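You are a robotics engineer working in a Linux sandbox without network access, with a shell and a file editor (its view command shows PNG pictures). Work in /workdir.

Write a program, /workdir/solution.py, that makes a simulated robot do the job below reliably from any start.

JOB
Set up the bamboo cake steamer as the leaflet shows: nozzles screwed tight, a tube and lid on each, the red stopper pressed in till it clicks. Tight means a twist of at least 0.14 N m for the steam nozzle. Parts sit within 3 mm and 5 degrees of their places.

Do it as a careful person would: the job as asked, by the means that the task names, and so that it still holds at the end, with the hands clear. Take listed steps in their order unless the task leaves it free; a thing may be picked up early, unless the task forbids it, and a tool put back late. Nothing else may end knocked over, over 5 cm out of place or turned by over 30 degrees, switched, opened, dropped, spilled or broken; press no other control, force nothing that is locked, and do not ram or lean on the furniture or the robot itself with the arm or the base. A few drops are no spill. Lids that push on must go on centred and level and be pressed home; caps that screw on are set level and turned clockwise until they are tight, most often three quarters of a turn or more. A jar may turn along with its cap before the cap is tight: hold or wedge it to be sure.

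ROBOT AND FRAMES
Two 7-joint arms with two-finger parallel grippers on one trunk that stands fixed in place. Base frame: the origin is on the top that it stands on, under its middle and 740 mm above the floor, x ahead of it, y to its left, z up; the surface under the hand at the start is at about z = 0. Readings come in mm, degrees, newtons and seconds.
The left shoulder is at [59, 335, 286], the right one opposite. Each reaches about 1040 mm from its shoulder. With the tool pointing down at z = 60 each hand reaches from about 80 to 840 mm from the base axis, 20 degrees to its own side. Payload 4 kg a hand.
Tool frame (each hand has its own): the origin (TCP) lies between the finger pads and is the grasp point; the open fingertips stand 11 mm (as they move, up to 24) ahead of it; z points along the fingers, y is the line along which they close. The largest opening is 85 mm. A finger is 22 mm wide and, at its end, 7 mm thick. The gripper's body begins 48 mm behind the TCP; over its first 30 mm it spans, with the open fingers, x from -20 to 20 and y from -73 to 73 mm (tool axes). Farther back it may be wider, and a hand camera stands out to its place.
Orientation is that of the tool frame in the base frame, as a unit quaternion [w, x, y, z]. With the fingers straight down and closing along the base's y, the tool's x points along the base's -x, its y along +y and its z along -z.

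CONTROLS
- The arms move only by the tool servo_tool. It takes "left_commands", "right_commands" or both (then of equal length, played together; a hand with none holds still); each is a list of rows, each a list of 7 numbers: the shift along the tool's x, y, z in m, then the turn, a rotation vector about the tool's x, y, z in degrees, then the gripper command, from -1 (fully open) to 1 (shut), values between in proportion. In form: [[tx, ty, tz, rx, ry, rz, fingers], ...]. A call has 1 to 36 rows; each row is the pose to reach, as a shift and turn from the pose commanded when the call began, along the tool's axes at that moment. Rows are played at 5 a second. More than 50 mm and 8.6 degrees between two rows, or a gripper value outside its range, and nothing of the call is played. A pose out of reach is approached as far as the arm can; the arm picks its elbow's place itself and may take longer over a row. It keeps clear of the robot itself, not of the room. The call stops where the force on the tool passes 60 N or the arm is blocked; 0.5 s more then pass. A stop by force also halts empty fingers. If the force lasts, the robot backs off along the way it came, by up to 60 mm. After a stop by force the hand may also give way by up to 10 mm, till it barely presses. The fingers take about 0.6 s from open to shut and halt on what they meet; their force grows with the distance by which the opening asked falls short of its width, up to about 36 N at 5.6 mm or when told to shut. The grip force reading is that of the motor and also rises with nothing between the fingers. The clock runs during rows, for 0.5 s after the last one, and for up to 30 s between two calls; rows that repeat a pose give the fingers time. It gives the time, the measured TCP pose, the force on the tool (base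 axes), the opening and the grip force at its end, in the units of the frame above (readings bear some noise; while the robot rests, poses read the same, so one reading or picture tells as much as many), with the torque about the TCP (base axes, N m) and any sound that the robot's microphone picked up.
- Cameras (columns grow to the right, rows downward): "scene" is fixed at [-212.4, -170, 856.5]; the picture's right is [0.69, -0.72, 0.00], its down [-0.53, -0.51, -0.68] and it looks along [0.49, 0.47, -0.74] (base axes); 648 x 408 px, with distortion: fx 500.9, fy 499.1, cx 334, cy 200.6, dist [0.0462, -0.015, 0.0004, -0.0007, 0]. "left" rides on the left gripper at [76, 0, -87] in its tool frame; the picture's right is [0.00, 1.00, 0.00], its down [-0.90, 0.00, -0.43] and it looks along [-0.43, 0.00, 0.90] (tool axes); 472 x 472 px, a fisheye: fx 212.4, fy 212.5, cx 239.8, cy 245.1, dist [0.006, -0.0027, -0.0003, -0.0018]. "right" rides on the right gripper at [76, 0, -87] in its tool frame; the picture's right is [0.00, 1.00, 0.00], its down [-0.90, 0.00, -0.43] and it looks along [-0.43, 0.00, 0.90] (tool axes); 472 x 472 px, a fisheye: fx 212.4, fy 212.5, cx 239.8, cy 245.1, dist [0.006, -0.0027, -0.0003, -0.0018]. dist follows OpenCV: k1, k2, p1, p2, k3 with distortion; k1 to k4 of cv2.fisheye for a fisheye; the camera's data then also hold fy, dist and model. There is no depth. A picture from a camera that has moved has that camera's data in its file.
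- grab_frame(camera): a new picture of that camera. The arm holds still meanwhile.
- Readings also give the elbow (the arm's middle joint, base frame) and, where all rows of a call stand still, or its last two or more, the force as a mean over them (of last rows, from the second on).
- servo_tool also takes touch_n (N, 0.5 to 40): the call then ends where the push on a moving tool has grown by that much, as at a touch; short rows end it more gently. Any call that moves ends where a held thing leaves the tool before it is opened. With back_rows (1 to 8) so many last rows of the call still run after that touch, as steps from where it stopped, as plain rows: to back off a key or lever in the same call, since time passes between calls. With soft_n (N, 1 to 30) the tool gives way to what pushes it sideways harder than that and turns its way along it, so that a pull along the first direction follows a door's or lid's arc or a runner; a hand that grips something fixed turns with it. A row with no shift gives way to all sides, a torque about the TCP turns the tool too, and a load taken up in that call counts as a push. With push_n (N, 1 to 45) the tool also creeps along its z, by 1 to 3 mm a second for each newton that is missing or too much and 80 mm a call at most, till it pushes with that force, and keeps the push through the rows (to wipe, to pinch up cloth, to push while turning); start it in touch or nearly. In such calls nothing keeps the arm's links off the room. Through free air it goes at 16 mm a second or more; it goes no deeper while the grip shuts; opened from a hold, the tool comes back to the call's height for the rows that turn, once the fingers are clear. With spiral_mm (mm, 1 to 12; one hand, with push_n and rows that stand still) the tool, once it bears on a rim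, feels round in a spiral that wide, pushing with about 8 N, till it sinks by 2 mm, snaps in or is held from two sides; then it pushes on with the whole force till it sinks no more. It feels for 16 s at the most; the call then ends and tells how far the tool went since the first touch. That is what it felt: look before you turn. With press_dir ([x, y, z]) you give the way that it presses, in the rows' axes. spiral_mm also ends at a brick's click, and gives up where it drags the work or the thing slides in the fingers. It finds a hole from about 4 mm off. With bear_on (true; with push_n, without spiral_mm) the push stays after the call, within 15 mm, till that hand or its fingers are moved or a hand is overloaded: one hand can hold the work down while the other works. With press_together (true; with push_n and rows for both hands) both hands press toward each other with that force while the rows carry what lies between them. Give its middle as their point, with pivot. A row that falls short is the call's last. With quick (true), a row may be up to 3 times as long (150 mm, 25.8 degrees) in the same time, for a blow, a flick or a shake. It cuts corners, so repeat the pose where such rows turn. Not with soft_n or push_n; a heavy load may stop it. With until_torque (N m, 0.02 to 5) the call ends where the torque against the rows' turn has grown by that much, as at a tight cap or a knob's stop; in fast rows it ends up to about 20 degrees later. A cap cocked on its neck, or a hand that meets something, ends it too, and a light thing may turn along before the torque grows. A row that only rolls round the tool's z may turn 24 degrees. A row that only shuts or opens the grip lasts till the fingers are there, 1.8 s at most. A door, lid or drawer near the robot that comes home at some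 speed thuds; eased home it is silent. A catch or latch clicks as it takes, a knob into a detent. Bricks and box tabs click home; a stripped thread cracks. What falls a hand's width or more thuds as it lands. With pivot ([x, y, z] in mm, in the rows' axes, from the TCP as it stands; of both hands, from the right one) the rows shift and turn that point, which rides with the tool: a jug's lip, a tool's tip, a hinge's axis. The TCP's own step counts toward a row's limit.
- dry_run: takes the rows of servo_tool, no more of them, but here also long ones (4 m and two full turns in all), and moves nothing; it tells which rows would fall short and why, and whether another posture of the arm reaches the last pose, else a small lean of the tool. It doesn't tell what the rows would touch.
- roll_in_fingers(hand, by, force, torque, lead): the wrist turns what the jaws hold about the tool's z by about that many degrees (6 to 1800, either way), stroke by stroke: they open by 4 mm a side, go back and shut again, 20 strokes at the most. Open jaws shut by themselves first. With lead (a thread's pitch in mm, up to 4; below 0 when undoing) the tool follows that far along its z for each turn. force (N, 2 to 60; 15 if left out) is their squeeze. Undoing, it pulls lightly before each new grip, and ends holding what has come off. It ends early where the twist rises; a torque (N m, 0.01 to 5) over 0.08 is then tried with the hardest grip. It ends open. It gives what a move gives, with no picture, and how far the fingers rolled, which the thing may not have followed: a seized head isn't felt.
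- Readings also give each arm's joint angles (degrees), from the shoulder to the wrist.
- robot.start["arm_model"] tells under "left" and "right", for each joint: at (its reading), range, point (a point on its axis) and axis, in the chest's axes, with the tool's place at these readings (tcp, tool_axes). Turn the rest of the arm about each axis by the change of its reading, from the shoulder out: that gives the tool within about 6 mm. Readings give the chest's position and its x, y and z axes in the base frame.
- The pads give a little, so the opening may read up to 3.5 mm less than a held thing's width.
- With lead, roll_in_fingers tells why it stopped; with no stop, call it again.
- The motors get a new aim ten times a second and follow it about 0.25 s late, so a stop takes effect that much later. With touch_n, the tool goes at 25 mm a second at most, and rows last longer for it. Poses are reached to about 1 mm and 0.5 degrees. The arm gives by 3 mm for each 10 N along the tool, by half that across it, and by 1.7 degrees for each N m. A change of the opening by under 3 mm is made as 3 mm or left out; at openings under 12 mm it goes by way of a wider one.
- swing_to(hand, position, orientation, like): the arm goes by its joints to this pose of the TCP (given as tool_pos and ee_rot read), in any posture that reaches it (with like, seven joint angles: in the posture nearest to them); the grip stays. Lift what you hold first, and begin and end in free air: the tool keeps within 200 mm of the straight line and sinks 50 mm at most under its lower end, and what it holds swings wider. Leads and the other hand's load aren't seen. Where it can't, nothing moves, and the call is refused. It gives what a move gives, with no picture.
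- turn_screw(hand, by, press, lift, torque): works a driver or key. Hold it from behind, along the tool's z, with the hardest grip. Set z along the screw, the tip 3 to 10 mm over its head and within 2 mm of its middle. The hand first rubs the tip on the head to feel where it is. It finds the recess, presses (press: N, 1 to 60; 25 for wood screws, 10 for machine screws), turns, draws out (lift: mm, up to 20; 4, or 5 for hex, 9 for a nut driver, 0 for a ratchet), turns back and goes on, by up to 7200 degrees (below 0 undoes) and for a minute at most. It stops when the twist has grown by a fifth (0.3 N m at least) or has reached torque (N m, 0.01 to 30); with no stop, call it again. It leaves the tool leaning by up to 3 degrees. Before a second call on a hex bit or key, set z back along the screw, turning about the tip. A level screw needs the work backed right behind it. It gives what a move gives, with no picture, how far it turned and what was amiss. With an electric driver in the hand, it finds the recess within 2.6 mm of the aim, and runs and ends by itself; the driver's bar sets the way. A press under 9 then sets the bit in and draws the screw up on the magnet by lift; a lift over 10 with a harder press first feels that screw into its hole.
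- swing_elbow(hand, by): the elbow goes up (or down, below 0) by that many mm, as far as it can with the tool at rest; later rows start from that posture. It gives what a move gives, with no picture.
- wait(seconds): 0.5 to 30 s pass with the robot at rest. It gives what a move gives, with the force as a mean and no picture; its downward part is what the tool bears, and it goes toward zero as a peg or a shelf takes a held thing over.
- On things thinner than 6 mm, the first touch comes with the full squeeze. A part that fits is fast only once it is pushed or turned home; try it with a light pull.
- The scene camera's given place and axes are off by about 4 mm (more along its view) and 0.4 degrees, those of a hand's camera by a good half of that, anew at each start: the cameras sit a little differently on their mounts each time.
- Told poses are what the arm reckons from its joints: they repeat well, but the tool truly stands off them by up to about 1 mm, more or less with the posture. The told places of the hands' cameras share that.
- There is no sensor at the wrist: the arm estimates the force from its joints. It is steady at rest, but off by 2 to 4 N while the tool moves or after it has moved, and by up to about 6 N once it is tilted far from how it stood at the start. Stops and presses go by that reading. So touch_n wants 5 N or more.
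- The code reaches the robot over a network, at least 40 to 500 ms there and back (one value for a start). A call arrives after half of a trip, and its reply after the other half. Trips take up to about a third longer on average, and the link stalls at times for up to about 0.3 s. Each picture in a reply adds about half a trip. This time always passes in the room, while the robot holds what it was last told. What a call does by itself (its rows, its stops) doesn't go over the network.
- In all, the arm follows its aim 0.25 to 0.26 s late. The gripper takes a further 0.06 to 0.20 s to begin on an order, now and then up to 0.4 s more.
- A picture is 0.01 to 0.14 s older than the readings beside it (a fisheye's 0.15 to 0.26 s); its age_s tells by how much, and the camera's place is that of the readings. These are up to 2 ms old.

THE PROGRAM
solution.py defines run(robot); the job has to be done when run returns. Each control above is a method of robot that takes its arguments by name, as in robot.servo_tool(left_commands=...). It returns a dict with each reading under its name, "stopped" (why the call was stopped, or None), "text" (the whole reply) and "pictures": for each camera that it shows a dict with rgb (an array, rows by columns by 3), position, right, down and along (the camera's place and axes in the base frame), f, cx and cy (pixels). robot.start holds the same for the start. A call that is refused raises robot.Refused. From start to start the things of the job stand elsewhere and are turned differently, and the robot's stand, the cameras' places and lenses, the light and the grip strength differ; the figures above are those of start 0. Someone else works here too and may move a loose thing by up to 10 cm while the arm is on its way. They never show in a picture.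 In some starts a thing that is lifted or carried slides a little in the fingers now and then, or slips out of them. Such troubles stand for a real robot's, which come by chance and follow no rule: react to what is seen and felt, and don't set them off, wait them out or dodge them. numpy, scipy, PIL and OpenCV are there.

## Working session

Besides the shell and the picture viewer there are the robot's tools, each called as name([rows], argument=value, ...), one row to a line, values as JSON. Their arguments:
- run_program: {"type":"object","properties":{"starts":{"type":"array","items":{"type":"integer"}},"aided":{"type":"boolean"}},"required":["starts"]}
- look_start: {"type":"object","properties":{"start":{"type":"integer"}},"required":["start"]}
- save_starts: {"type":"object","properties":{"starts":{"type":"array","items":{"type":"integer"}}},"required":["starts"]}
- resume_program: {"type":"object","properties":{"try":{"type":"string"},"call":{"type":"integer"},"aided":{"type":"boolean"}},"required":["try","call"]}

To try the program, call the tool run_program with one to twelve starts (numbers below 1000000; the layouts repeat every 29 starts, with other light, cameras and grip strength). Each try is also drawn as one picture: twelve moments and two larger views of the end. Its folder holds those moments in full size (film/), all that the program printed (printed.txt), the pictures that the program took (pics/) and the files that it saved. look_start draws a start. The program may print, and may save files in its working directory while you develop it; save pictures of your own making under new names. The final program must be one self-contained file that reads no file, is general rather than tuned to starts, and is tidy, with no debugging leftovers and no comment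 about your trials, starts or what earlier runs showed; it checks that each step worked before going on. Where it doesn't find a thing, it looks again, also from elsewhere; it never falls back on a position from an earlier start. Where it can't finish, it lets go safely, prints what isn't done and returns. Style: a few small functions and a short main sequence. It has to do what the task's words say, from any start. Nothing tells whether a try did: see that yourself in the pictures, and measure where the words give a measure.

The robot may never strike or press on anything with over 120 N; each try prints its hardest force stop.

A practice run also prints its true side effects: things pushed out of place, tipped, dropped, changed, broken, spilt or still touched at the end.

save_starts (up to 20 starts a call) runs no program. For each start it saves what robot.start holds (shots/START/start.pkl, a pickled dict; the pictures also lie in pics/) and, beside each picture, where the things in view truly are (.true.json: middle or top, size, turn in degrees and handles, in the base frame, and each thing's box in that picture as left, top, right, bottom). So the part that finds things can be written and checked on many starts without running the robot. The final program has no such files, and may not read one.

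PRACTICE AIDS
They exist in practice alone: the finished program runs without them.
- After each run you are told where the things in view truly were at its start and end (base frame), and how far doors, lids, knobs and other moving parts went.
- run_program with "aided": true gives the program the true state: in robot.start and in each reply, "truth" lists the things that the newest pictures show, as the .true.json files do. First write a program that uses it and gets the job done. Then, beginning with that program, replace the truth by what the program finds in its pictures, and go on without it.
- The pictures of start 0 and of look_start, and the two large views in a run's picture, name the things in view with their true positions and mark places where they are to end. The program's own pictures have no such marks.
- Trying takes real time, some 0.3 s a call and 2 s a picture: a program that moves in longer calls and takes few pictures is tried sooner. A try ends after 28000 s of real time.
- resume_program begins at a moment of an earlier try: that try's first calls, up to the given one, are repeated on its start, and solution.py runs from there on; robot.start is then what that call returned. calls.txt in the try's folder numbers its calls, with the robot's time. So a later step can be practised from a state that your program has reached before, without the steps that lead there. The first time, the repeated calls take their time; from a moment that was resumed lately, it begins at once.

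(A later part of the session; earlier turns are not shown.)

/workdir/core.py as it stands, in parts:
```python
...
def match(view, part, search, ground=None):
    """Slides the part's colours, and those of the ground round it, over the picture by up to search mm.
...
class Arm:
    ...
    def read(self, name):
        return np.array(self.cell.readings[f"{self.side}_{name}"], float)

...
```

```bash
cd /workdir
cat > summ.py <<'EOF'
import sys,glob,re,os
for r in sorted(glob.glob(f'runs/{sys.argv[1]}*')):
    f=r+'/log.txt' if os.path.exists(r+'/log.txt') else r+'/printed.txt'
    L=open(f).read().split('\n'); print(r); last=''; rolled=[]; snap=''
    for i,l in enumerate(L):
        if re.match(r'(fit|look_round|inspect|stand_back|Traceback|\w+Error|SystemExit)',l):
            ctx=''
            if 'new grip' in l:
                j=max(k for k in range(i) if L[k].startswith('== ')); seg=L[j:i]
                sl=[x for x in seg if 'slide:' in x]; ins=[k for k,x in enumerate(seg) if 'insert: False' in x]
                touched=ins and any('touch=7' in x for x in seg[:ins[0]])
                m=sl and re.search(r'slid (\S+) values (\[.*?\]) q (\S+).*model (\[.*?\]) (true \[.*?\] tilt \d+)?',sl[0])
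                ctx=('restage' if not sl else f"{'RIM' if touched else 'seen'} {m[2]} q{m[3]} {m[4]} {m[5]}")
                if 'restage' in ctx: ctx+=' '+' '.join(re.findall(r'lean \S+',[x for x in seg if 'choose' in x][0])) if any('choose' in x for x in seg) else ''
            print('   ',l[:100],ctx)
        m=re.search(r'ODD (.*)',l)
        if m and m[1][-8:]!=last[-8:]: print('      ODD',m[1][:120]); last=m[1]
        m=re.search(r"'fingers rolled': ([\d.]+)",l)
        if m: rolled.append(m[1][:-2]+('*' if 'rose to' in l else ''))
        if 'snap' in l: snap+=' '+re.search(r'(push_|touch)=\d+',l)[0]
    print('    rolled',*rolled,'snap',snap)
EOF
python3 summ.py 013
```

```text
runs/013_start29
    fit nozzle 2 - it needs a new grip restage lean 0.0 lean -20
    fit nozzle 2 - the nozzle is not in the fingers 
    fit nozzle 2 - it needs a new grip restage lean 0.0 lean -30
    fit lid 3 - it needs a new grip restage lean 0.0 lean -10
    rolled 720 348* 720 349* 720 353* snap  push_=33
runs/013_start30
    fit tube 1 - it needs a new grip restage lean 0.0 lean -30
    rolled 720 345* 720 369* 720 358* snap  touch=6
runs/013_start31
    fit nozzle 2 - it needs a new grip RIM [-2.1 13. ] q1.00 [395.4 287.5 127.7] true [395.0, 288.0, 128.0] tilt 1
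    fit nozzle 2 - it needs a new grip RIM [-2.3 13.4] q0.74 [440.3 299.9 127.9] true [441.0, 302.0, 128.0] tilt 0
    fit nozzle 1 - it needs a new grip restage lean 0.0 lean -30
    fit tube 2 - the tube is not in the fingers 
    fit tube 1 - the tube is not in the fingers 
      ODD bamboo tube [529.0, 532.0, 21.0] tilt 90
    fit tube 1 - it needs a new grip restage lean 90.0 lean 70
    fit tube 1 - it needs a new grip RIM [1.9 9.2] q0.82 [378.9 366.6 170.6] true [379.0, 366.0, 166.0] tilt 0
    rolled 720 348* 720 359* 720 358* snap  push_=33
runs/013_start34
    fit lid 1 - it needs a new grip restage lean 0.0 lean -20
    rolled 720 360* 720 366* 720 361* snap  push_=20
runs/013_start35
    fit nozzle 1 - the nozzle is not in the fingers 
      ODD steam nozzle [443.0, -171.0, 17.0] tilt 109
    fit nozzle 3 - no nozzle is found within reach 
    rolled 720 344* 720 375* snap  push_=20
runs/013_start37
    fit nozzle 1 - it needs a new grip restage lean 0.0 lean -20
    fit lid 2 - the lid is not in the fingers 
    fit lid 3 - it needs a new grip restage lean 0.0 lean -30
    rolled 720 348* 720 322* 720 322* snap  push_=33
runs/013_start38
    rolled 720 356* 720 359* 720 333* snap  push_=20
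runs/013_start41
    fit tube 1 - it needs a new grip restage lean 0.0 lean -30
    rolled 720 339* 720 348* 720 345* snap  push_=33
runs/013_start45
    rolled 720 363* 720 364* 720 353* snap  push_=20
runs/013_start50
    fit nozzle 3 - the nozzle is not in the fingers 
      ODD steam nozzle [186.0, 159.0, 17.0] tilt 113
    fit nozzle 3 - no nozzle is found within reach 
    rolled 720 349* 720 350* snap  push_=20
runs/013_start54
    fit nozzle 1 - it needs a new grip RIM [-1.8 10.7] q0.73 [293.3 449.9 129.7] true [294.0, 448.0, 130.0] tilt 0
    fit nozzle 1 - there is no free place to stand the nozzle 
    stand_back - there is no free place to stand the nozzle 
    rolled snap  push_=20
runs/013_start56
    fit stopper 0 - the stopper is not in the fingers 
    fit lid 3 - no lid is found within reach 
    rolled 720 348* 720 322* 720 360* snap  push_=33
```

View /workdir/runs/013_start54/film.png

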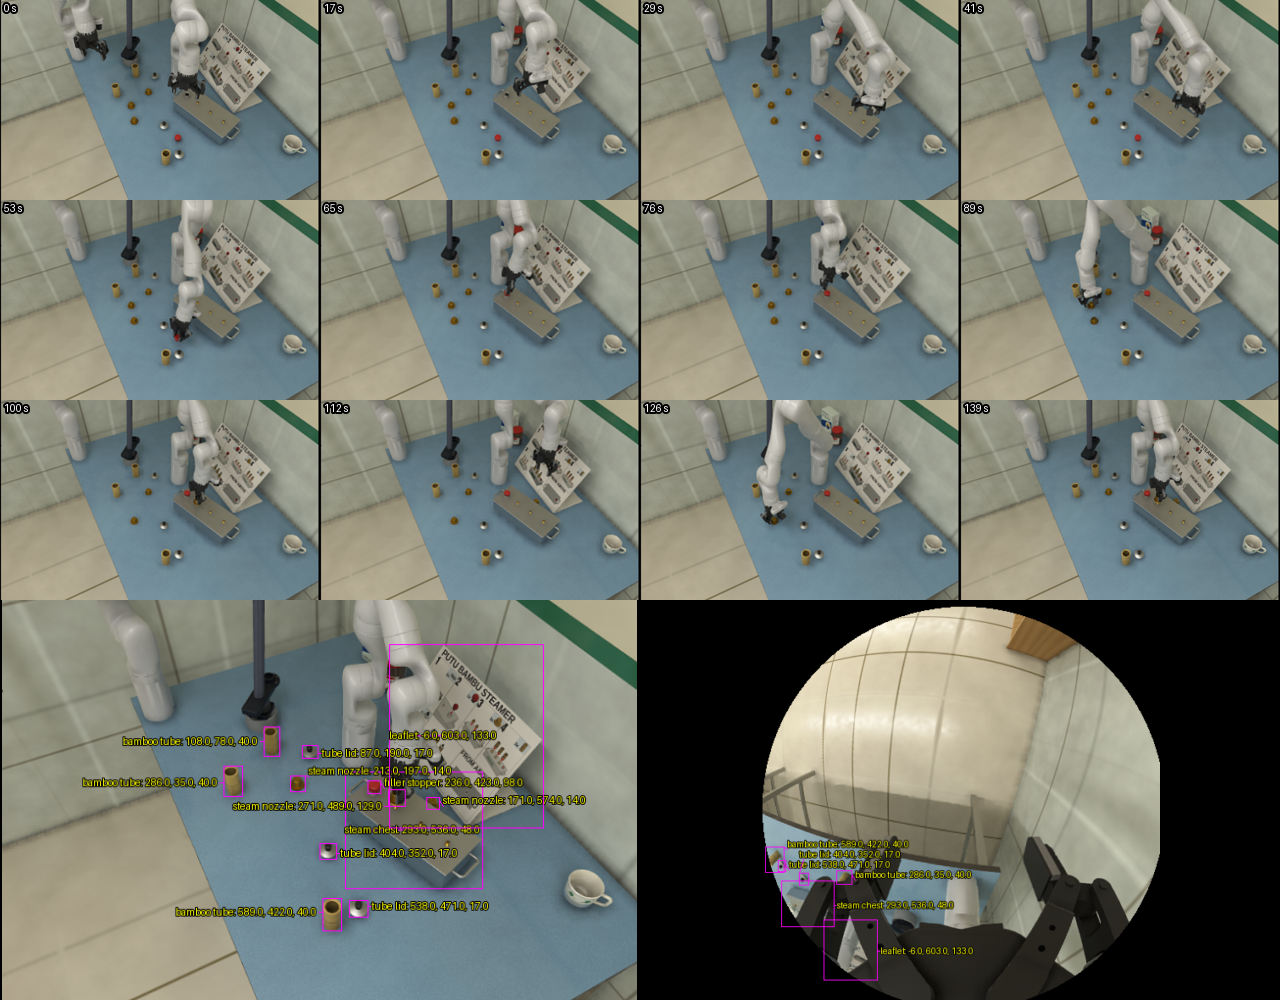

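```bash
cd /workdir; sed -n 1,75p runs/013_start54/printed.txt | grep -v "sight stud\|sight neck" | cut -c1-200
```

```text
    find_parts: [('stopper', 461, 440), ('nozzle', 215, 196), ('nozzle', 424, 192), ('nozzle', 336, 137), ('tube', 590, 420), ('lid', 405, 350), ('tube', 291, 34)] cpu 0.1
    find_parts: [('tube', 284, 35), ('nozzle', 422, 195), ('nozzle', 332, 140), ('tube', 101, 80), ('nozzle', 211, 200), ('stopper', 464, 446), ('lid', 87, 192), ('tube', 586, 427), ('lid', 224, 414)]
  #1 8.9 l swing_t  [363.4 541.9 299.8  35.2   0.1] F[ 2.  -0.4  0.9] Tz0.04 o85.2 J[-34  10   2  97   0  73   0]  
  #2 16.6 r swing_t  [ 362.9 -542.6  300.2  -34.9   -0.2] F[ 0.2 -0.8 -0.9] Tz0.08 o85.2 J[-32   9   4  98  -1  73   1]  
  #3 21.6 l servo_t left_=20 [345.5 634.3 175.1 -73.4  -0. ] F[1.2 0.  1.4] Tz-0.07 o85.2 J[-58  24 -14 103   7  54 113]  
  #5 pic left
    find_parts: [('stopper', 460, 442), ('lid', 539, 473)] cpu 0.0
  #6 27.3 l servo_t left_=14 [345.6 634.4 174.9   7.    0. ] F[ 1.6  0.6 -0.2] Tz-0.04 o85.2 J[-43  23   5 104  -3  53  43]  
  #8 pic left
    find_parts: [('stopper', 459, 442), ('lid', 405, 354), ('lid', 537, 473)] cpu 0.1
  #9 33.1 l servo_t left_=14 [345.5 633.7 175.4  86.8  -0.5] F[ 1.7  2.8 -0.6] Tz-0.08 o85.2 J[-29  24  25 105 -12  54 -28]  
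  #11 pic left
    find_parts: [] cpu 0.1
  #12 38.8 l servo_t left_=14 [ 345.4  634.1  174.8 -193.3    0.4] F[ 1.3  0.3 -1.3] Tz-0.04 o85.2 J[-16  28  45 105 -23  57 -96]  
  #13 41.0 l swing_e by=100 [ 345.6  634.2  174.8 -193.3    0.4] F[ 0.7  0.2 -0.4] Tz-0.01 o85.2 J[ -37   23   14  104   -7   54 -113]  {'left hand out of reach, approached as far as the arm can': 'ro
  #15 pic left
    find_parts: [('lid', 403, 351), ('lid', 537, 469)] cpu 0.1
    calibrate: left err [0.93, -0.33, -0.4, 0.04, -0.14, -0.05] chest [ 294.   537.4 -116.7] cpu 0.9
    calibrate: right err [0.0, 0.0, 0.0, 0.0, 0.0, 0.0] chest [ 294.   537.4 -116.7] cpu 0.0
== stopper seat 0 clock 42.4 real 40
    choose: stopper [458.9 441.8  14.5] lean 0.0 left held lean -10 pose [457.1 442.8  37.6 150.   10. ] cpu 0.2
  #16 45.9 l servo_t left_=8 [ 457.7  442.6  116.2 -209.7    9.8] F[ 2.6  1.8 -0.5] Tz-0.15 o54.4 J[ -22   25    0  116  -14   34 -117]  
  #18 pic left
    find_parts: [('lid', 405, 354), ('nozzle', 424, 198), ('stopper', 461, 441), ('lid', 538, 472)] cpu 0.1
    sight stopper at [461.3 440.8  14.5] score 0.96 q 0.99 -> [-1.   0.9  0. ] (0.0, 14) true [459.0, 442.0, 15.0] tilt 0 z [0.0, 29.0]
  #19 52.1 l servo_t left_=3 touch=9 [ 458.4  442.2   37.8 -210.1   10. ] F[2.4 1.4 2.1] Tz-0.13 o54.4 J[ -24   36   -3  119  -18   19 -111]  
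  #20 53.2 l servo_t left_=1 [ 458.8  442.4   38.  -210.2   10.2] F[1.2 0.9 2.2] Tz-0.16 o31.6 J[ -25   36   -4  119  -18   20 -111]  
  #21 56.2 l servo_t left_=10 [ 248.   381.8  152.2 -255.1    9.9] F[2.9 1.8 0.3] Tz-0.07 o31.6 J[-42   2 -11 141 -14  41 -63]  
  #23 pic left
    slide: slid 0.1 values [0.1 6.9] q 0.77 held [  5.1  -0.  -37.7] -10 model [248.7 380.3 128.7] true [248.0, 381.0, 129.0] tilt 0 z [114.0, 143.0] cpu 0.0
  #24 59.4 l servo_t left_=2 [ 236.7  425.3  137.2 -255.1    9.9] F[0.8 0.5 1.3] Tz-0.13 o31.6 J[-48   6  -6 140 -13  39 -53]  
  #25 60.5 l servo_t left_=1 [ 237.1  424.   136.4 -255.1    9.9] F[1.4 1.3 1.3] Tz-0.18 o31.6 J[-48   7  -6 140 -13  39 -53]  
  #26 62.3 l servo_t left_=1 touch=7 [ 236.2  424.7  122.4 -255.    10. ] F[2.6 0.5 1.3] Tz-0.03 o31.6 J[-48   9  -6 142 -15  34 -50] TOUCH 
    insert: True cpu 0.2
  #27 64.0 l servo_t left_=1 [ 237.3  425.1  122.1 -255.    10.1] F[0.9 0.5 0.2] Tz-0.10 o54.4 J[-48   9  -6 141 -14  35 -51]  
  #28 65.2 l servo_t left_=1 [ 236.4  425.1  152.1 -255.    10. ] F[ 1.8  1.4 -1. ] Tz-0.11 o54.4 J[-47   4  -5 138 -12  43 -53]  
  #29 68.3 l servo_t left_=8 [238.  423.9 156.5  75.    0.3] F[ 0.5 -0.7 -0.5] Tz-0.04 o0.0 J[-40   0 -11 140   0  40 -47]  
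  #30 70.2 l servo_t left_=1 touch=6 [237.5 423.2 137.   75.1   0.1] F[1.8 1.9 1.7] Tz-0.05 o0.0 J[-39   3 -11 142   1  34 -48] TOUCH 
  #31 72.3 l servo_t left_=6 push_=20 [237.8 422.9 136.   75.2  -0.1] F[-0.8  1.6 20.2] Tz0.01 o0.0 J[-38   4 -11 142   2  34 -50]  {'heard': 'snap'}
  #32 73.4 l servo_t left_=1 [236.8 423.6 140.5  74.7  -0. ] F[ 2.7  0.4 -0.7] Tz0.01 o0.0 J[-39   3 -11 142   0  35 -47]  
  #33 75.1 l servo_t left_=1 [237.7 423.6 181.   75.    0.3] F[ 2.6 -0.8  0.5] Tz-0.07 o54.0 J[-39  -3 -10 137  -1  47 -46]  
  #35 pic left
== nozzle seat 1 clock 76.4 real 86
    choose: nozzle [332.2 140.4  13.5] lean 0.0 left held lean 0 pose [332.2 140.4  31.   45.    0. ] cpu 0.3
  #36 80.4 l servo_t left_=11 [332.9 140.  114.7  44.9  -0.1] F[ 1.8  0.8 -0.5] Tz-0.04 o50.8 J[  11   24  -31  123   20   38 -101]  
  #37 81.9 l swing_e by=100 [333.2 140.2 114.3  45.   -0.1] F[0.8 0.2 1.5] Tz-0.10 o50.8 J[ 20  22 -19 123  12  36 -92]  {'left hand out of reach, approached as far as the arm can': 'row 1'}
  #39 pic left
    find_parts: [('nozzle', 335, 141), ('nozzle', 215, 196), ('nozzle', 423, 195)] cpu 0.1
    sight nozzle at [335.3 141.   13.5] score 0.94 q 0.96 -> [0.4 1.  0. ] (0.0, 21) true [334.0, 141.0, 14.0] tilt 0 z [0.0, 27.0]
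  #40 88.5 l servo_t left_=3 touch=9 [335.1 142.6  30.7  45.   -0.1] F[-0.5 -0.3  0.1] Tz-0.06 o50.8 J[ 26  34 -11 128  18  20 -97]  
  #41 89.9 l servo_t left_=1 [335.1 142.5  30.8  45.   -0.1] F[0.7 0.2 0. ] Tz-0.07 o29.2 J[ 26  34 -11 128  18  20 -97]  
  #42 94.2 l servo_t left_=17 [ 293.2  450.   147.  -239.7   -0.1] F[ 2.8  0.7 -1.6] Tz0.02 o29.2 J[-19   9  10 132  -2  39 -90]  
  #44 pic left
    slide: slid 1.8 values [-1.8 10.7] q 0.73 held [  0.   -0.  -30.8] 0 model [293.3 449.9 129.7] true [294.0, 448.0, 130.0] tilt 0 z [116.0, 143.0] cpu 0.0
  #45 97.7 l servo_t left_=2 [ 269.9  489.5  130.6 -239.9   -0.3] F[ 0.9  1.  -0.4] Tz0.04 o29.2 J[-29  11   9 134  -3  35 -80]  
  #46 98.7 l servo_t left_=1 [ 270.3  488.8  129.7 -240.     0.2] F[ 2.3  1.  -0.2] Tz0.02 o29.2 J[-30  11   9 134  -4  35 -78]  
  #47 100.2 l servo_t left_=1 touch=7 [ 269.8  488.7  124.3 -239.9    0.2] F[ 1.2  0.5 -0.1] Tz0.01 o29.2 J[-30  12   9 135  -4  33 -78] TOUCH 
  #48 101.3 l servo_t left_=1 [ 270.7  490.2  146.9 -240.     0.2] F[ 1.7  1.1 -2.3] Tz-0.16 o29.2 J[-29   9  10 132  -2  39 -80]  
    insert: False cpu 0.2
  #49 103.7 l servo_t left_=7 [ 169.6  576.3   55.6 -210.1   -0.3] F[0.4 1.7 0.6] Tz0.02 o29.2 J[-55  25  14 139 -20  18 -63]  
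  #50 106.0 l servo_t left_=1 touch=6 [ 169.8  574.9   30.6 -210.2   -0.2] F[ 0.3 -0.3  2.1] Tz-0.09 o29.2 J[-59  30   9 140 -23  11 -60] TOUCH 
  #51 107.7 l servo_t left_=1 [ 170.2  574.5   30.7 -210.2    0.2] F[-0.2 -0.4  0. ] Tz-0.06 o50.4 J[-59  30   9 140 -23  12 -60]  
  #52 109.0 l servo_t left_=2 [ 170.6  574.5  111.2 -210.2    0.2] F[ 1.2 -0.1 -0.7] Tz-0.14 o50.4 J[-46  16  24 135 -12  31 -69]  
```

```bash
cd /workdir && cat build.sh && wc -l src/*.py dev.py && cat src/a_head.py && cat dev.py
```

```text
#!/bin/bash
# build.sh [dev file]  -> solution.py
cd /workdir; cat src/[a-z]_*.py > core.py; cp core.py solution.py; [ -n "$1" ] && cat $1 >> solution.py; python3 -m py_compile solution.py
   57 src/a_head.py
  324 src/b_vision.py
  109 src/c_world.py
  145 src/d_arm.py
  324 src/e_skills.py
   55 dev.py
 1014 total
"""Sets up the bamboo cake steamer in the leaflet's order: stopper, nozzles, tubes, lids.

Lengths are in mm and angles in degrees. A hand's own frame has x toward its camera, y along the closing
line and z toward the wrist. Its pose is [x, y, z, yaw, pitch]: yaw is the bearing of the camera side,
and pitch leans the hand about the closing line (above 0 with the camera side down).
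"""
from collections import namedtuple
from itertools import product

import cv2
import numpy as np
from scipy.ndimage import map_coordinates, maximum_filter
from scipy.optimize import least_squares
from scipy.spatial.transform import Rotation

# Every part is round: a stack of bands (lower height, its radius, upper height, its radius, colour).
BANDS = {
    "stopper": [(0, 10, 12, 10, "dark"), (12, 15.7, 26, 15.7, "red"), (26, 15.7, 29, 13, "red")],
    "nozzle": [(0, 21, 5.5, 21, "yellow"), (5.5, 14.5, 24, 14.5, "yellow"), (24, 14.5, 27, 11.5, "yellow")],
    "tube": [(0, 21, 80, 21, "bamboo"), (80.1, 15, 80.1, 15, "dark")],
    "lid": [(0, 13.5, 8, 13.5, "steel"), (8, 22.5, 10, 22.5, "steel"), (10, 22.5, 17, 8, "steel"),
            (17, 8, 34, 8, "knob")],
    "stud": [(0, 5, 10, 5, "brass"), (10, 5, 12, 3.5, "brass")],
    "neck": [(11.5, 11, 11.5, 11, "dark")],
}

# For each loose kind: how many there are, the height at which it is gripped, its width there,
# its lean when it has fallen over, and the height of its foot when it is just set on its seat.
Kind = namedtuple("Kind", "count grip width fallen set_on")
KINDS = {"stopper": Kind(1, 24.0, 31.7, 90, 84.0), "nozzle": Kind(3, 19.0, 28.6, 109, 86.0),
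         "tube": Kind(3, 60.0, 41.6, 90, 87.0), "lid": Kind(3, 29.5, 16.4, 121, 159.0)}

# The chest: its top plate, its seats along it (the filler neck, then three studs), the height of each
# thing's foot when it is home, and the colour and height of the blob by which each shows from afar.
PLATE_Z, PLATE_HALF, CHEST_HALF = 81.0, (162.0, 73.0), (195.0, 73.0)
SEATS = (127.0, 53.0, -29.0, -111.0)
HOME = {"neck": 81.0, "stud": 81.0, "stopper": 83.0, "nozzle": 81.5, "tube": 87.0, "lid": 159.0}
BLOBS = {"stud": ("brass", 87), "nozzle": ("yellow", 93), "tube": ("dark", 167), "lid": ("knob", 185)}

# The robot: upper arm, forearm, wrist to TCP, and its stand as (x, y, yaw, half length, half width, rim, top).
UPPER_ARM, FOREARM, HAND = 420.8, 314.4, 309.5
STAND = [(-12, 0, 0, 87, 25, 0, 100), (0, 0, 0, 0, 0, 45, 90), (-40, 0, 0, 40, 0, 25, 900)]
TO_TOOL = np.diag([1.0, -1.0, -1.0])

# The nozzles' thread pitch, and the twist (N m) to which they are screwed.
PITCH, TIGHT = 1.5, 0.25

ATTEMPTS = 10


class Setback(Exception):
    """A step went wrong in a way that another attempt may mend."""


class Unfinished(Exception):
    """The job cannot be taken further."""



# ======================= dev hooks
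import time as _time, traceback as _tb
np.set_printoptions(precision=1, suppress=True, linewidth=200)
_BASE = {'stopped', 'text', 'clock', 'pictures', 'truth', 'chest position', 'chest axes'}
_S = dict(n=0, t0=_time.time(), truth=None)
_NAME = {'tube': 'bamboo tube', 'lid': 'tube lid', 'nozzle': 'steam nozzle', 'stopper': 'filler stopper'}
_call = Cell.call
def _dcall(self, control, **kw):
    _S['n'] += 1
    if _S['n'] > 900 or self.readings['clock'] > 1800: raise SystemExit('budget')
    r = _call(self, control, **kw)
    side = kw.get('hand') or kw.get('camera') or ('left' if 'left_commands' in kw else 'right')
    if control == 'grab_frame':
        _S['truth'] = r.get('truth'); print(f"  #{_S['n']} pic {side}", *[f"ODD {t['name']} {t['centre']} tilt {t['tilt']}" for t in _S['truth'] or [] if t['tilt'] > 8 and t['name'] in _NAME.values()])
    elif control != 'wait':
        arm = self.arms[side == 'right']
        ex = {k: v for k, v in r.items() if k not in _BASE and not k.startswith(('left_', 'right_', 'stopped in')) and 'joints allow' not in k}
        opt = {k: (len(v) if k.endswith('commands') else v) for k, v in kw.items() if k not in ('hand', 'position', 'orientation', 'like')}
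        print(f"  #{_S['n']} {r['clock']} {side[0]} {control[:7]} {' '.join(f'{k[:5]}={v}' for k, v in opt.items())} {arm.pose()} F{arm.read('contact_force')} Tz{arm.read('wrist_torque')[2]:.2f} o{arm.read('opening')} J{arm.read('joint angles').round().astype(int)} {'TOUCH' if 'changed by as much' in (r['stopped'] or '') else (r['stopped'] or '')[:110]} {ex or ''}")
    return r
Cell.call = _dcall
def _true(kind, at):
    for t in _S['truth'] or []:
        if t['name'] == _NAME.get(kind) and gap(t['centre'], at) < 30: return f"true {t['centre']} tilt {t['tilt']} z {t['foot_top_z']}"
    return ''
_fit_edges, _match, _sight = fit_edges, match, sight
def fit_edges(*a):
    r = _fit_edges(*a); _S['fe'] = r; return r
def match(*a):
    r = _match(*a); _S['m'] = r[0]; return r
def sight(view, part, *a):
    r = _sight(view, part, *a)
    print(f"    sight {part.kind} at {part.middle} score {_S['m']:.2f} q {_S['fe'][1]:.2f} ->", r and (r.middle - part.middle), r and (r.lean, round(r.bearing)), _true(part.kind, part.middle))
    return r
def _wrapf(name, show):
    f = globals()[name]
    def g(*a):
        t = _time.process_time(); r = f(*a); print(f"    {name}: {show(r, *a)} cpu {_time.process_time() - t:.1f}"); return r
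    globals()[name] = g
_wrapf('slide', lambda r, arm, view: f"slid {r:.1f} values {_S['fe'][0]} q {_S['fe'][1]:.2f} held {arm.held.foot} {arm.held.lean:.0f} model {arm.held.carried(view.pose).middle} {_true(arm.held.kind, view.pose)}")
_wrapf('calibrate', lambda r, arm: f"{arm.side} err {arm.camera_error.round(2).tolist()} chest {arm.cell.chest}")
_wrapf('choose', lambda r, *a: f"{r[0].kind} {r[0].middle} lean {r[0].lean} {r[1].side} held lean {r[2].lean} pose {r[3]}")
_wrapf('find_parts', lambda r, *a: [(p.kind, *p.middle[:2].round().astype(int).tolist(), *([p.lean, p.bearing] if p.lean else [])) for p in r])
_wrapf('insert', lambda r, *a: r)
_fit = fit
def fit(cell, kind, seat):
    print(f"== {kind} seat {seat} clock {cell.readings['clock']} real {_time.time() - _S['t0']:.0f}"); return _fit(cell, kind, seat)
_run = run
def run(robot):
    _S.update(n=0, t0=_time.time())
    try: _run(robot)
    except (Exception, SystemExit): print(_tb.format_exc())
    print('calls', _S['n'], 'real', round(_time.time() - _S['t0']))
```

```bash
cd /workdir && cat src/b_vision.py
```

```text
# ---------------------------------------------------------------- shapes

def turn(yaw, pitch=0.0):
    (cos_z, cos_y), (sin_z, sin_y) = np.cos(np.radians([yaw, pitch])), np.sin(np.radians([yaw, pitch]))
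    return np.array([[cos_z * cos_y, -sin_z, cos_z * sin_y], [sin_z * cos_y, cos_z, sin_z * sin_y], [-sin_y, 0, cos_y]])


def heading(yaw):
    return turn(yaw)[:, 0]


def bearing_of(vector):
    return np.degrees(np.arctan2(vector[1], vector[0]))


def wrap(angle):
    return (angle + 180) % 360 - 180


def gap(a, b):
    """Level distance between two points."""
    return float(np.hypot(a[0] - b[0], a[1] - b[1]))


def band_points(band, count):
    angles = np.linspace(0, 2 * np.pi, count, endpoint=False)
    return np.vstack([np.c_[r * np.cos(angles), r * np.sin(angles), np.full(count, z)]
                      for z, r in (band[0:2], band[2:4])])


def hand_blocks(opening, cut=0.0):
    """Points that fill the hand, in its own frame: two pads, two links, the palm, the cameras, the wrist."""
    pad, tip = opening / 2, 24 - 13 * (opening / 85) ** 2
    slabs = [((-11, 11, pad, pad + 9, cut - tip), (-11, 11, pad, pad + 14, 38 - tip)),
             ((-19, 19, pad, pad + 27, 42 - tip), (-19, 19, 10, 73, 72))]
    slabs += [[(back, front, -outer, -inner, z) for back, front, inner, outer, z in slab] for slab in slabs]
    slabs += [((-20, 20, -35, 35, 48), (-38, 38, -38, 38, 100)), ((-54, 100, -25, 25, 82), (-54, 100, -45, 45, 170)),
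              ((-45, 45, -45, 45, 170), (-45, 45, -45, 45, HAND))]
    return [np.array([(x, y, z) for back, front, left, right, z in np.linspace(*slab, 4)
                      for x in np.linspace(back, front, 5) for y in np.linspace(left, right, 3)]) for slab in slabs]


class Part:
    """A round thing whose axis starts at foot and leans from upright toward a bearing."""

    def __init__(self, kind, foot, lean=0.0, bearing=0.0):
        self.kind, self.foot, self.lean, self.bearing = kind, np.array(foot, float), lean, bearing
        self.axes = turn(bearing, lean)
        self.length = BANDS[kind][-1][2]
        self.middle = self.at(self.length / 2)

    @classmethod
    def resting(cls, kind, middle, floor=0.0, lean=0.0, bearing=0.0):
        """The part at rest on a level surface, with its middle over a given point."""
        part = cls(kind, (0, 0, 0), lean, bearing)
        return part.moved([*(middle[:2] - part.middle[:2]), floor - part.points()[:, 2].min()])

    def at(self, height):
        return self.foot + height * self.axes[:, 2]

    def place(self, local):
        return self.foot + local @ self.axes.T

    def points(self):
        return self.place(np.vstack([band_points(band, 12) for band in BANDS[self.kind]]))

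    def moved(self, shift, lean=0.0, bearing=0.0):
        """The part shifted, and turned about its middle."""
        lean, bearing = self.lean + lean, self.bearing + bearing
        return Part(self.kind, self.middle + shift - turn(bearing, lean)[:, 2] * self.length / 2, lean, bearing)

    def carried(self, pose):
        """Where a part given in a hand's own frame is with the hand at a pose."""
        return Part(self.kind, pose[:3] + turn(*pose[3:]) @ self.foot, self.lean + pose[4], pose[3])


def along_chest(chest, offset, z):
    """The point at a given height over the middle line of the chest, which is (x, y, yaw)."""
    return np.array([chest[0], chest[1], z]) + offset * heading(chest[2])


def on_plate(chest, point):
    return bool(np.all(np.abs((point - along_chest(chest, 0, 0)) @ turn(chest[2]))[:2] < PLATE_HALF))


# ---------------------------------------------------------------- pictures

def sample(image, pixels):
    return map_coordinates(image, [pixels[..., 1], pixels[..., 0]], order=1)


def colour_layers(rgb):
    """How warm, how red and how light each pixel is beside the table, which is the bluest thing in view."""
    shades = np.log(cv2.GaussianBlur(rgb.astype(np.float32), (0, 0), 0.7) + 6)
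    warm, light = shades[..., 0] - shades[..., 2], shades.mean(axis=2)
    lit = light > np.percentile(light, 85) - 0.7
    shades -= np.median(shades[lit & (warm < np.percentile(warm[lit], 12) + 0.06)], axis=0)
    return shades[..., 0] - shades[..., 2], shades[..., 0] - shades[..., 1], shades.mean(axis=2)


def colour_masks(warm, red, light):
    table = (warm < 0.16) & (red < 0.1) & (light > -1.0)
    is_red = (red > 0.55) & (red > 0.62 * warm)
    yellow, dark = ((warm > 0.62) | (warm - red > 0.27) & (light > 0.25)) & ~is_red, light < -0.55
    sunk = cv2.morphologyEx(light, cv2.MORPH_BLACKHAT, np.ones((25, 25)))
    usual = cv2.medianBlur(np.uint8(np.clip(warm * 100, 0, 255)), 41) / 100
    masks = dict(table=table, red=is_red, yellow=yellow, dark=dark | (sunk > 0.5), brass=warm > usual + 0.15,
                 steel=~(table | yellow | is_red | dark), bamboo=(warm > 0.35) & ~is_red,
                 knob=~(yellow | is_red) & (dark | (sunk > 0.4)))
    return {name: mask.astype(np.float32) for name, mask in masks.items()}


class View:
    """A picture of a hand's fisheye, taken at a pose and with an opening of that hand."""

    def __init__(self, picture, pose, opening, error):
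        self.picture, self.pose = picture, pose
        self.mount(error)
        self.layers = colour_layers(picture["rgb"])
        self.masks = colour_masks(*self.layers)
        rows, columns = np.indices(self.layers[0].shape)
        self.clear = np.float32(np.hypot(columns - picture["cx"], rows - picture["cy"]) < 1.06 * picture["f"])
        for block in hand_blocks(opening)[:5]:
            self.clear *= 1 - cv2.dilate(self.shadow(pose[:3] + block @ turn(*pose[3:]).T), np.ones((5, 5)))

    def mount(self, error):
        """Corrects the told place of the camera by a shift and a turn in its own axes."""
        told = np.array([self.picture[name] for name in ("right", "down", "along")])
        self.eye = self.picture["position"] + error[:3] @ told
        self.axes = Rotation.from_rotvec(error[3:], degrees=True).as_matrix() @ told
        return self

    def stretch(self, angle):
        return np.polyval([*self.picture["dist"][::-1], 1], angle ** 2)

    def project(self, points):
        lens, local = self.picture, (points - self.eye) @ self.axes.T
        aside = np.hypot(local[..., 0], local[..., 1]) + 1e-9
        angle = np.minimum(np.arctan2(aside, local[..., 2]), 1.6)
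        scale = angle * self.stretch(angle) / aside
        return local[..., :2] * scale[..., None] * (lens["f"], lens["fy"]) + (lens["cx"], lens["cy"])

    def locate(self, pixel, z):
        """Where the ray of a pixel meets the height z."""
        lens = self.picture
        flat = (np.array(pixel) - (lens["cx"], lens["cy"])) / (lens["f"], lens["fy"])
        angle = radius = np.hypot(*flat) + 1e-9
        for _ in range(4):
            angle = radius / self.stretch(angle)
        ray = np.r_[flat / radius * np.sin(angle), np.cos(angle)] @ self.axes
        return self.eye + ray * (z - self.eye[2]) / min(ray[2], -1e-3)

    def scale(self, point):
        """Pixels for each mm at a point."""
        return self.picture["f"] / np.linalg.norm(point - self.eye)

    def shadow(self, points):
        """The mask of the pixels that a convex body covers."""
        return cv2.fillConvexPoly(np.zeros_like(self.clear), cv2.convexHull(np.int32(self.project(points))), 1)

    def share(self, colour, points):
        """The share of the points that show in a colour."""
        return sample(self.masks[colour], self.project(points)).mean()

    def shows(self, part):
        """Whether a part would be in plain view."""
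        return sample(self.clear, self.project(part.points())).mean() > 0.9

    def blobs(self, colour):
        """The middle pixel and the radius of each blob of a colour."""
        depth = cv2.distanceTransform(np.uint8(self.masks[colour] * self.clear), cv2.DIST_L2, 3)
        depth = cv2.GaussianBlur(depth, (0, 0), 1)
        return [(pixel[::-1], depth[tuple(pixel)])
                for pixel in np.argwhere((depth == maximum_filter(depth, 11)) & (depth > 0.5))]

    def outlines(self, part):
        """The convex outline of each band, the farthest first: (colour, points on the part, pixels)."""
        level = (self.eye - part.foot) @ part.axes[:, 2]
        found = []
        for band in sorted(BANDS[part.kind], key=lambda band: -max(band[0] - level, level - band[2])):
            local = band_points(band, 48)
            pixels = self.project(part.place(local)).astype(np.float32)
            hull = cv2.convexHull(pixels, returnPoints=False)[:, 0]
            found.append((band[4], local[hull], pixels[hull]))
        return found


# ---------------------------------------------------------------- finding things

def match(view, part, search, ground=None):
    """Slides the part's colours, and those of the ground round it, over the picture by up to search mm.
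    Gives the best score, from 0 to 1, and the part at that place."""
    outlines, scale = view.outlines(part), view.scale(part.middle)
    pixels = np.vstack([outline[2] for outline in outlines])
    rim, reach = 2 + max(2, round(4 * scale)), round(search * scale)
    corner = np.floor(pixels.min(axis=0)).astype(int) - rim - 1
    size = np.ceil(pixels.max(axis=0)).astype(int) + rim + 2 - corner
    colours = sorted({outline[0] for outline in outlines})
    labels = np.zeros(size[::-1], np.uint8)
    for colour, _, outline in outlines:
        cv2.fillConvexPoly(labels, np.int32((outline - corner) * 16), colours.index(colour) + 1, shift=4)
    regions = [(colour, np.maximum(cv2.GaussianBlur(np.float32(labels == index + 1), (0, 0), 1.2) - 0.6, 0))
               for index, colour in enumerate(colours)]
    distance = cv2.distanceTransform(np.uint8(labels == 0), cv2.DIST_L2, 3)
    regions += [(ground, np.float32((distance > 2) & (distance <= rim)))] if ground else []
    window = np.float32([[1, 0, reach - corner[0]], [0, 1, reach - corner[1]]])
    score = np.ones((2 * reach + 1, 2 * reach + 1))
    for colour, region in regions:
        if np.count_nonzero(region) > 0.03 * np.count_nonzero(labels):
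            patch = cv2.warpAffine(view.masks[colour], window, tuple(map(int, size + 2 * reach)))
            score *= cv2.matchTemplate(patch, region / region.sum(), cv2.TM_CCORR)
    shift = np.array(cv2.minMaxLoc(cv2.GaussianBlur(score, (0, 0), 1.5))[3])
    middle = view.locate(view.project(part.middle) + shift - reach, part.middle[2])
    return score[shift[1], shift[0]], part.moved(middle - part.middle)


def edges(view, part, search):
    """Pairs the part's outline with the nearest sharp edges. Gives points on the part, the outline's normals
    there, the edges' pixels, and the number of points that were tried."""
    outlines, points, normals = view.outlines(part), [], []
    for index, (colour, local, pixels) in enumerate(outlines):
        covers = [other[2] for k, other in enumerate(outlines) if k > index or (k < index and other[0] == colour)]
        for a, b, p, q in zip(local, np.roll(local, -1, axis=0), pixels, np.roll(pixels, -1, axis=0)):
            length = np.linalg.norm(q - p) + 1e-6
            normal = np.array([q[1] - p[1], p[0] - q[0]]) / length
            count = max(1, round(length / 3))
            for t in (np.arange(count) + 0.5) / count:
                outside = tuple(map(float, p + t * (q - p) + normal))
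                if all(cv2.pointPolygonTest(cover, outside, False) < 0 for cover in covers):
                    points.append(a + t * (b - a))
                    normals.append(normal)
    points, normals = np.array(points), np.array(normals)
    pixels = view.project(part.place(points))
    steps = np.arange(-search - 1, search + 1.01, 0.25)
    lines = pixels[:, None] + steps[:, None] * normals[:, None]
    profiles = np.array([weight * sample(layer, lines) for weight, layer in zip((1, 1, 0.6), view.layers)])
    slope = np.linalg.norm(profiles[..., 8:] - profiles[..., :-8], axis=0)
    steps, rows = steps[4:-4], np.arange(len(points))
    best = np.argmax(slope * np.exp(-0.5 * (steps / search) ** 2), axis=1)
    weights = np.maximum(slope - 0.7 * slope[rows, best, None], 0) * (np.abs(steps - steps[best, None]) <= 1.5)
    found = pixels + (weights @ steps / (weights.sum(axis=1) + 1e-9))[:, None] * normals
    clear = sample(view.clear, pixels) > 0.9
    sharp = clear & (slope[rows, best] > 0.08) & (np.abs(steps[best]) < search)
    return points[sharp], normals[sharp], found[sharp], clear.sum()


def fit_edges(view, model, spread, searches=(5, 3, 2)):
    """Finds the values, about 0 within spread, for which the part model(values) lies on the picture's edges.
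    Gives them, and the share of its outline that then has an edge within a pixel."""
    def misses(trial):
        return ((view.project(model(trial).place(points)) - found) * normals).sum(axis=1)

    values = np.zeros(len(spread))
    for search in searches:
        points, normals, found, tried = edges(view, model(values), search)
        values = least_squares(lambda trial: np.r_[misses(trial), trial / spread], values, loss="cauchy",
                               f_scale=search / 4, x_scale=spread, max_nfev=12).x
    return values, np.count_nonzero(np.abs(misses(values)) < 1) / max(tried, 20)


def sight(view, part, search, ground=None):
    """The exact place of a part that is close by and within search mm of where it is expected, or None."""
    score, near = match(view, part, search, ground)

    def model(values):
        return near.moved([*values[:2], 0], bearing=values[2])

    values, quality = fit_edges(view, model, (10, 10, 20))
    return model(values) if score > 0.3 and quality > 0.45 else None


def guess(view, kind, seed, floor, fallen):
    """The best match of a kind of part near a pixel: standing or, if asked, also fallen over any way."""
    ground = "steel" if floor else "table"

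    def attempt(lean, bearing):
        middle = view.locate(seed, Part.resting(kind, np.zeros(3), floor, lean).middle[2])
        score, part = match(view, Part.resting(kind, middle, floor, lean, bearing), 28, ground)
        return score - 0.001 * lean, part

    ways = [(0, 0)] + [(KINDS[kind].fallen, bearing) for bearing in range(0, 360, 20) if fallen]
    return match(view, max((attempt(*way) for way in ways), key=lambda pair: pair[0])[1], 6, ground)


def find_parts(view, chest, fitted, lost=None):
    """The loose parts in a picture. The lost kind is also looked for fallen over and on the chest."""
    found = []
    for colour, kinds, radius in (("yellow", ("tube", "nozzle"), 4), ("red", ("stopper",), 3), ("knob", ("lid",), 2)):
        for (seed, size), kind in product(view.blobs(colour), kinds):
            up = kind == lost and on_plate(chest, view.locate(seed, PLATE_Z + 15))
            spot = view.locate(seed, PLATE_Z * up + 15)
            ring = spot + 45 * np.array([heading(yaw) for yaw in range(0, 360, 20)])
            if (gap(spot, view.eye) < 1.6 * (view.eye[2] - PLATE_Z * up) and (up or view.share("table", ring) > 0.3)
                    and radius < size / view.scale(spot) < 7 * radius):
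                found.append(guess(view, kind, seed, PLATE_Z * up, kind == lost))
    parts, taken = [], sum((view.shadow(part.points()) for part in fitted), 1 - view.clear)
    for score, part in sorted(found, key=lambda pair: -pair[0]):
        area = view.shadow(part.points())
        if score > 0.64 and np.count_nonzero(area * taken) < 0.3 * area.sum():
            parts.append(part)
            taken += area
    return parts


def find_chest(view, tops):
    """Looks for the kinds on top of the four seats in a row on a plain plate. Gives the chest or None."""
    first, last = ([view.locate(seed, z) for seed, _ in view.blobs(colour)] for colour, z in map(BLOBS.get, tops[1::2]))
    length = np.linspace(-145, 145, 12)
    plate, beyond, end = (np.array(list(product(xs, ys, [0])))
                          for xs, ys in ((length, (-55, 55)), (length, (-100, 100)), ((128, 140), (-55, -40, 40, 55))))
    best, least = None, 0.4
    for a, b in product(first, last):
        if abs(gap(a, b) - (SEATS[1] - SEATS[3])) < 8:
            chest = np.r_[((a + b) / 2 - SEATS[2] * heading(bearing_of(a - b)))[:2], bearing_of(a - b)]
            centre, axes = along_chest(chest, 0, PLATE_Z), turn(chest[2])
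            score = view.share("steel", centre + plate @ axes.T) ** 2 * (view.share("steel", centre + end @ axes.T) > 0.5)
            score *= min(view.share("table", centre + beyond @ axes.T) / 0.25, 1)
            for offset, kind in zip(SEATS, tops):
                if score > least:
                    score *= match(view, Part(kind, along_chest(chest, offset, HOME[kind])), 6)[0]
            best, least = (chest, score) if score > least else (best, least)
    return best
```

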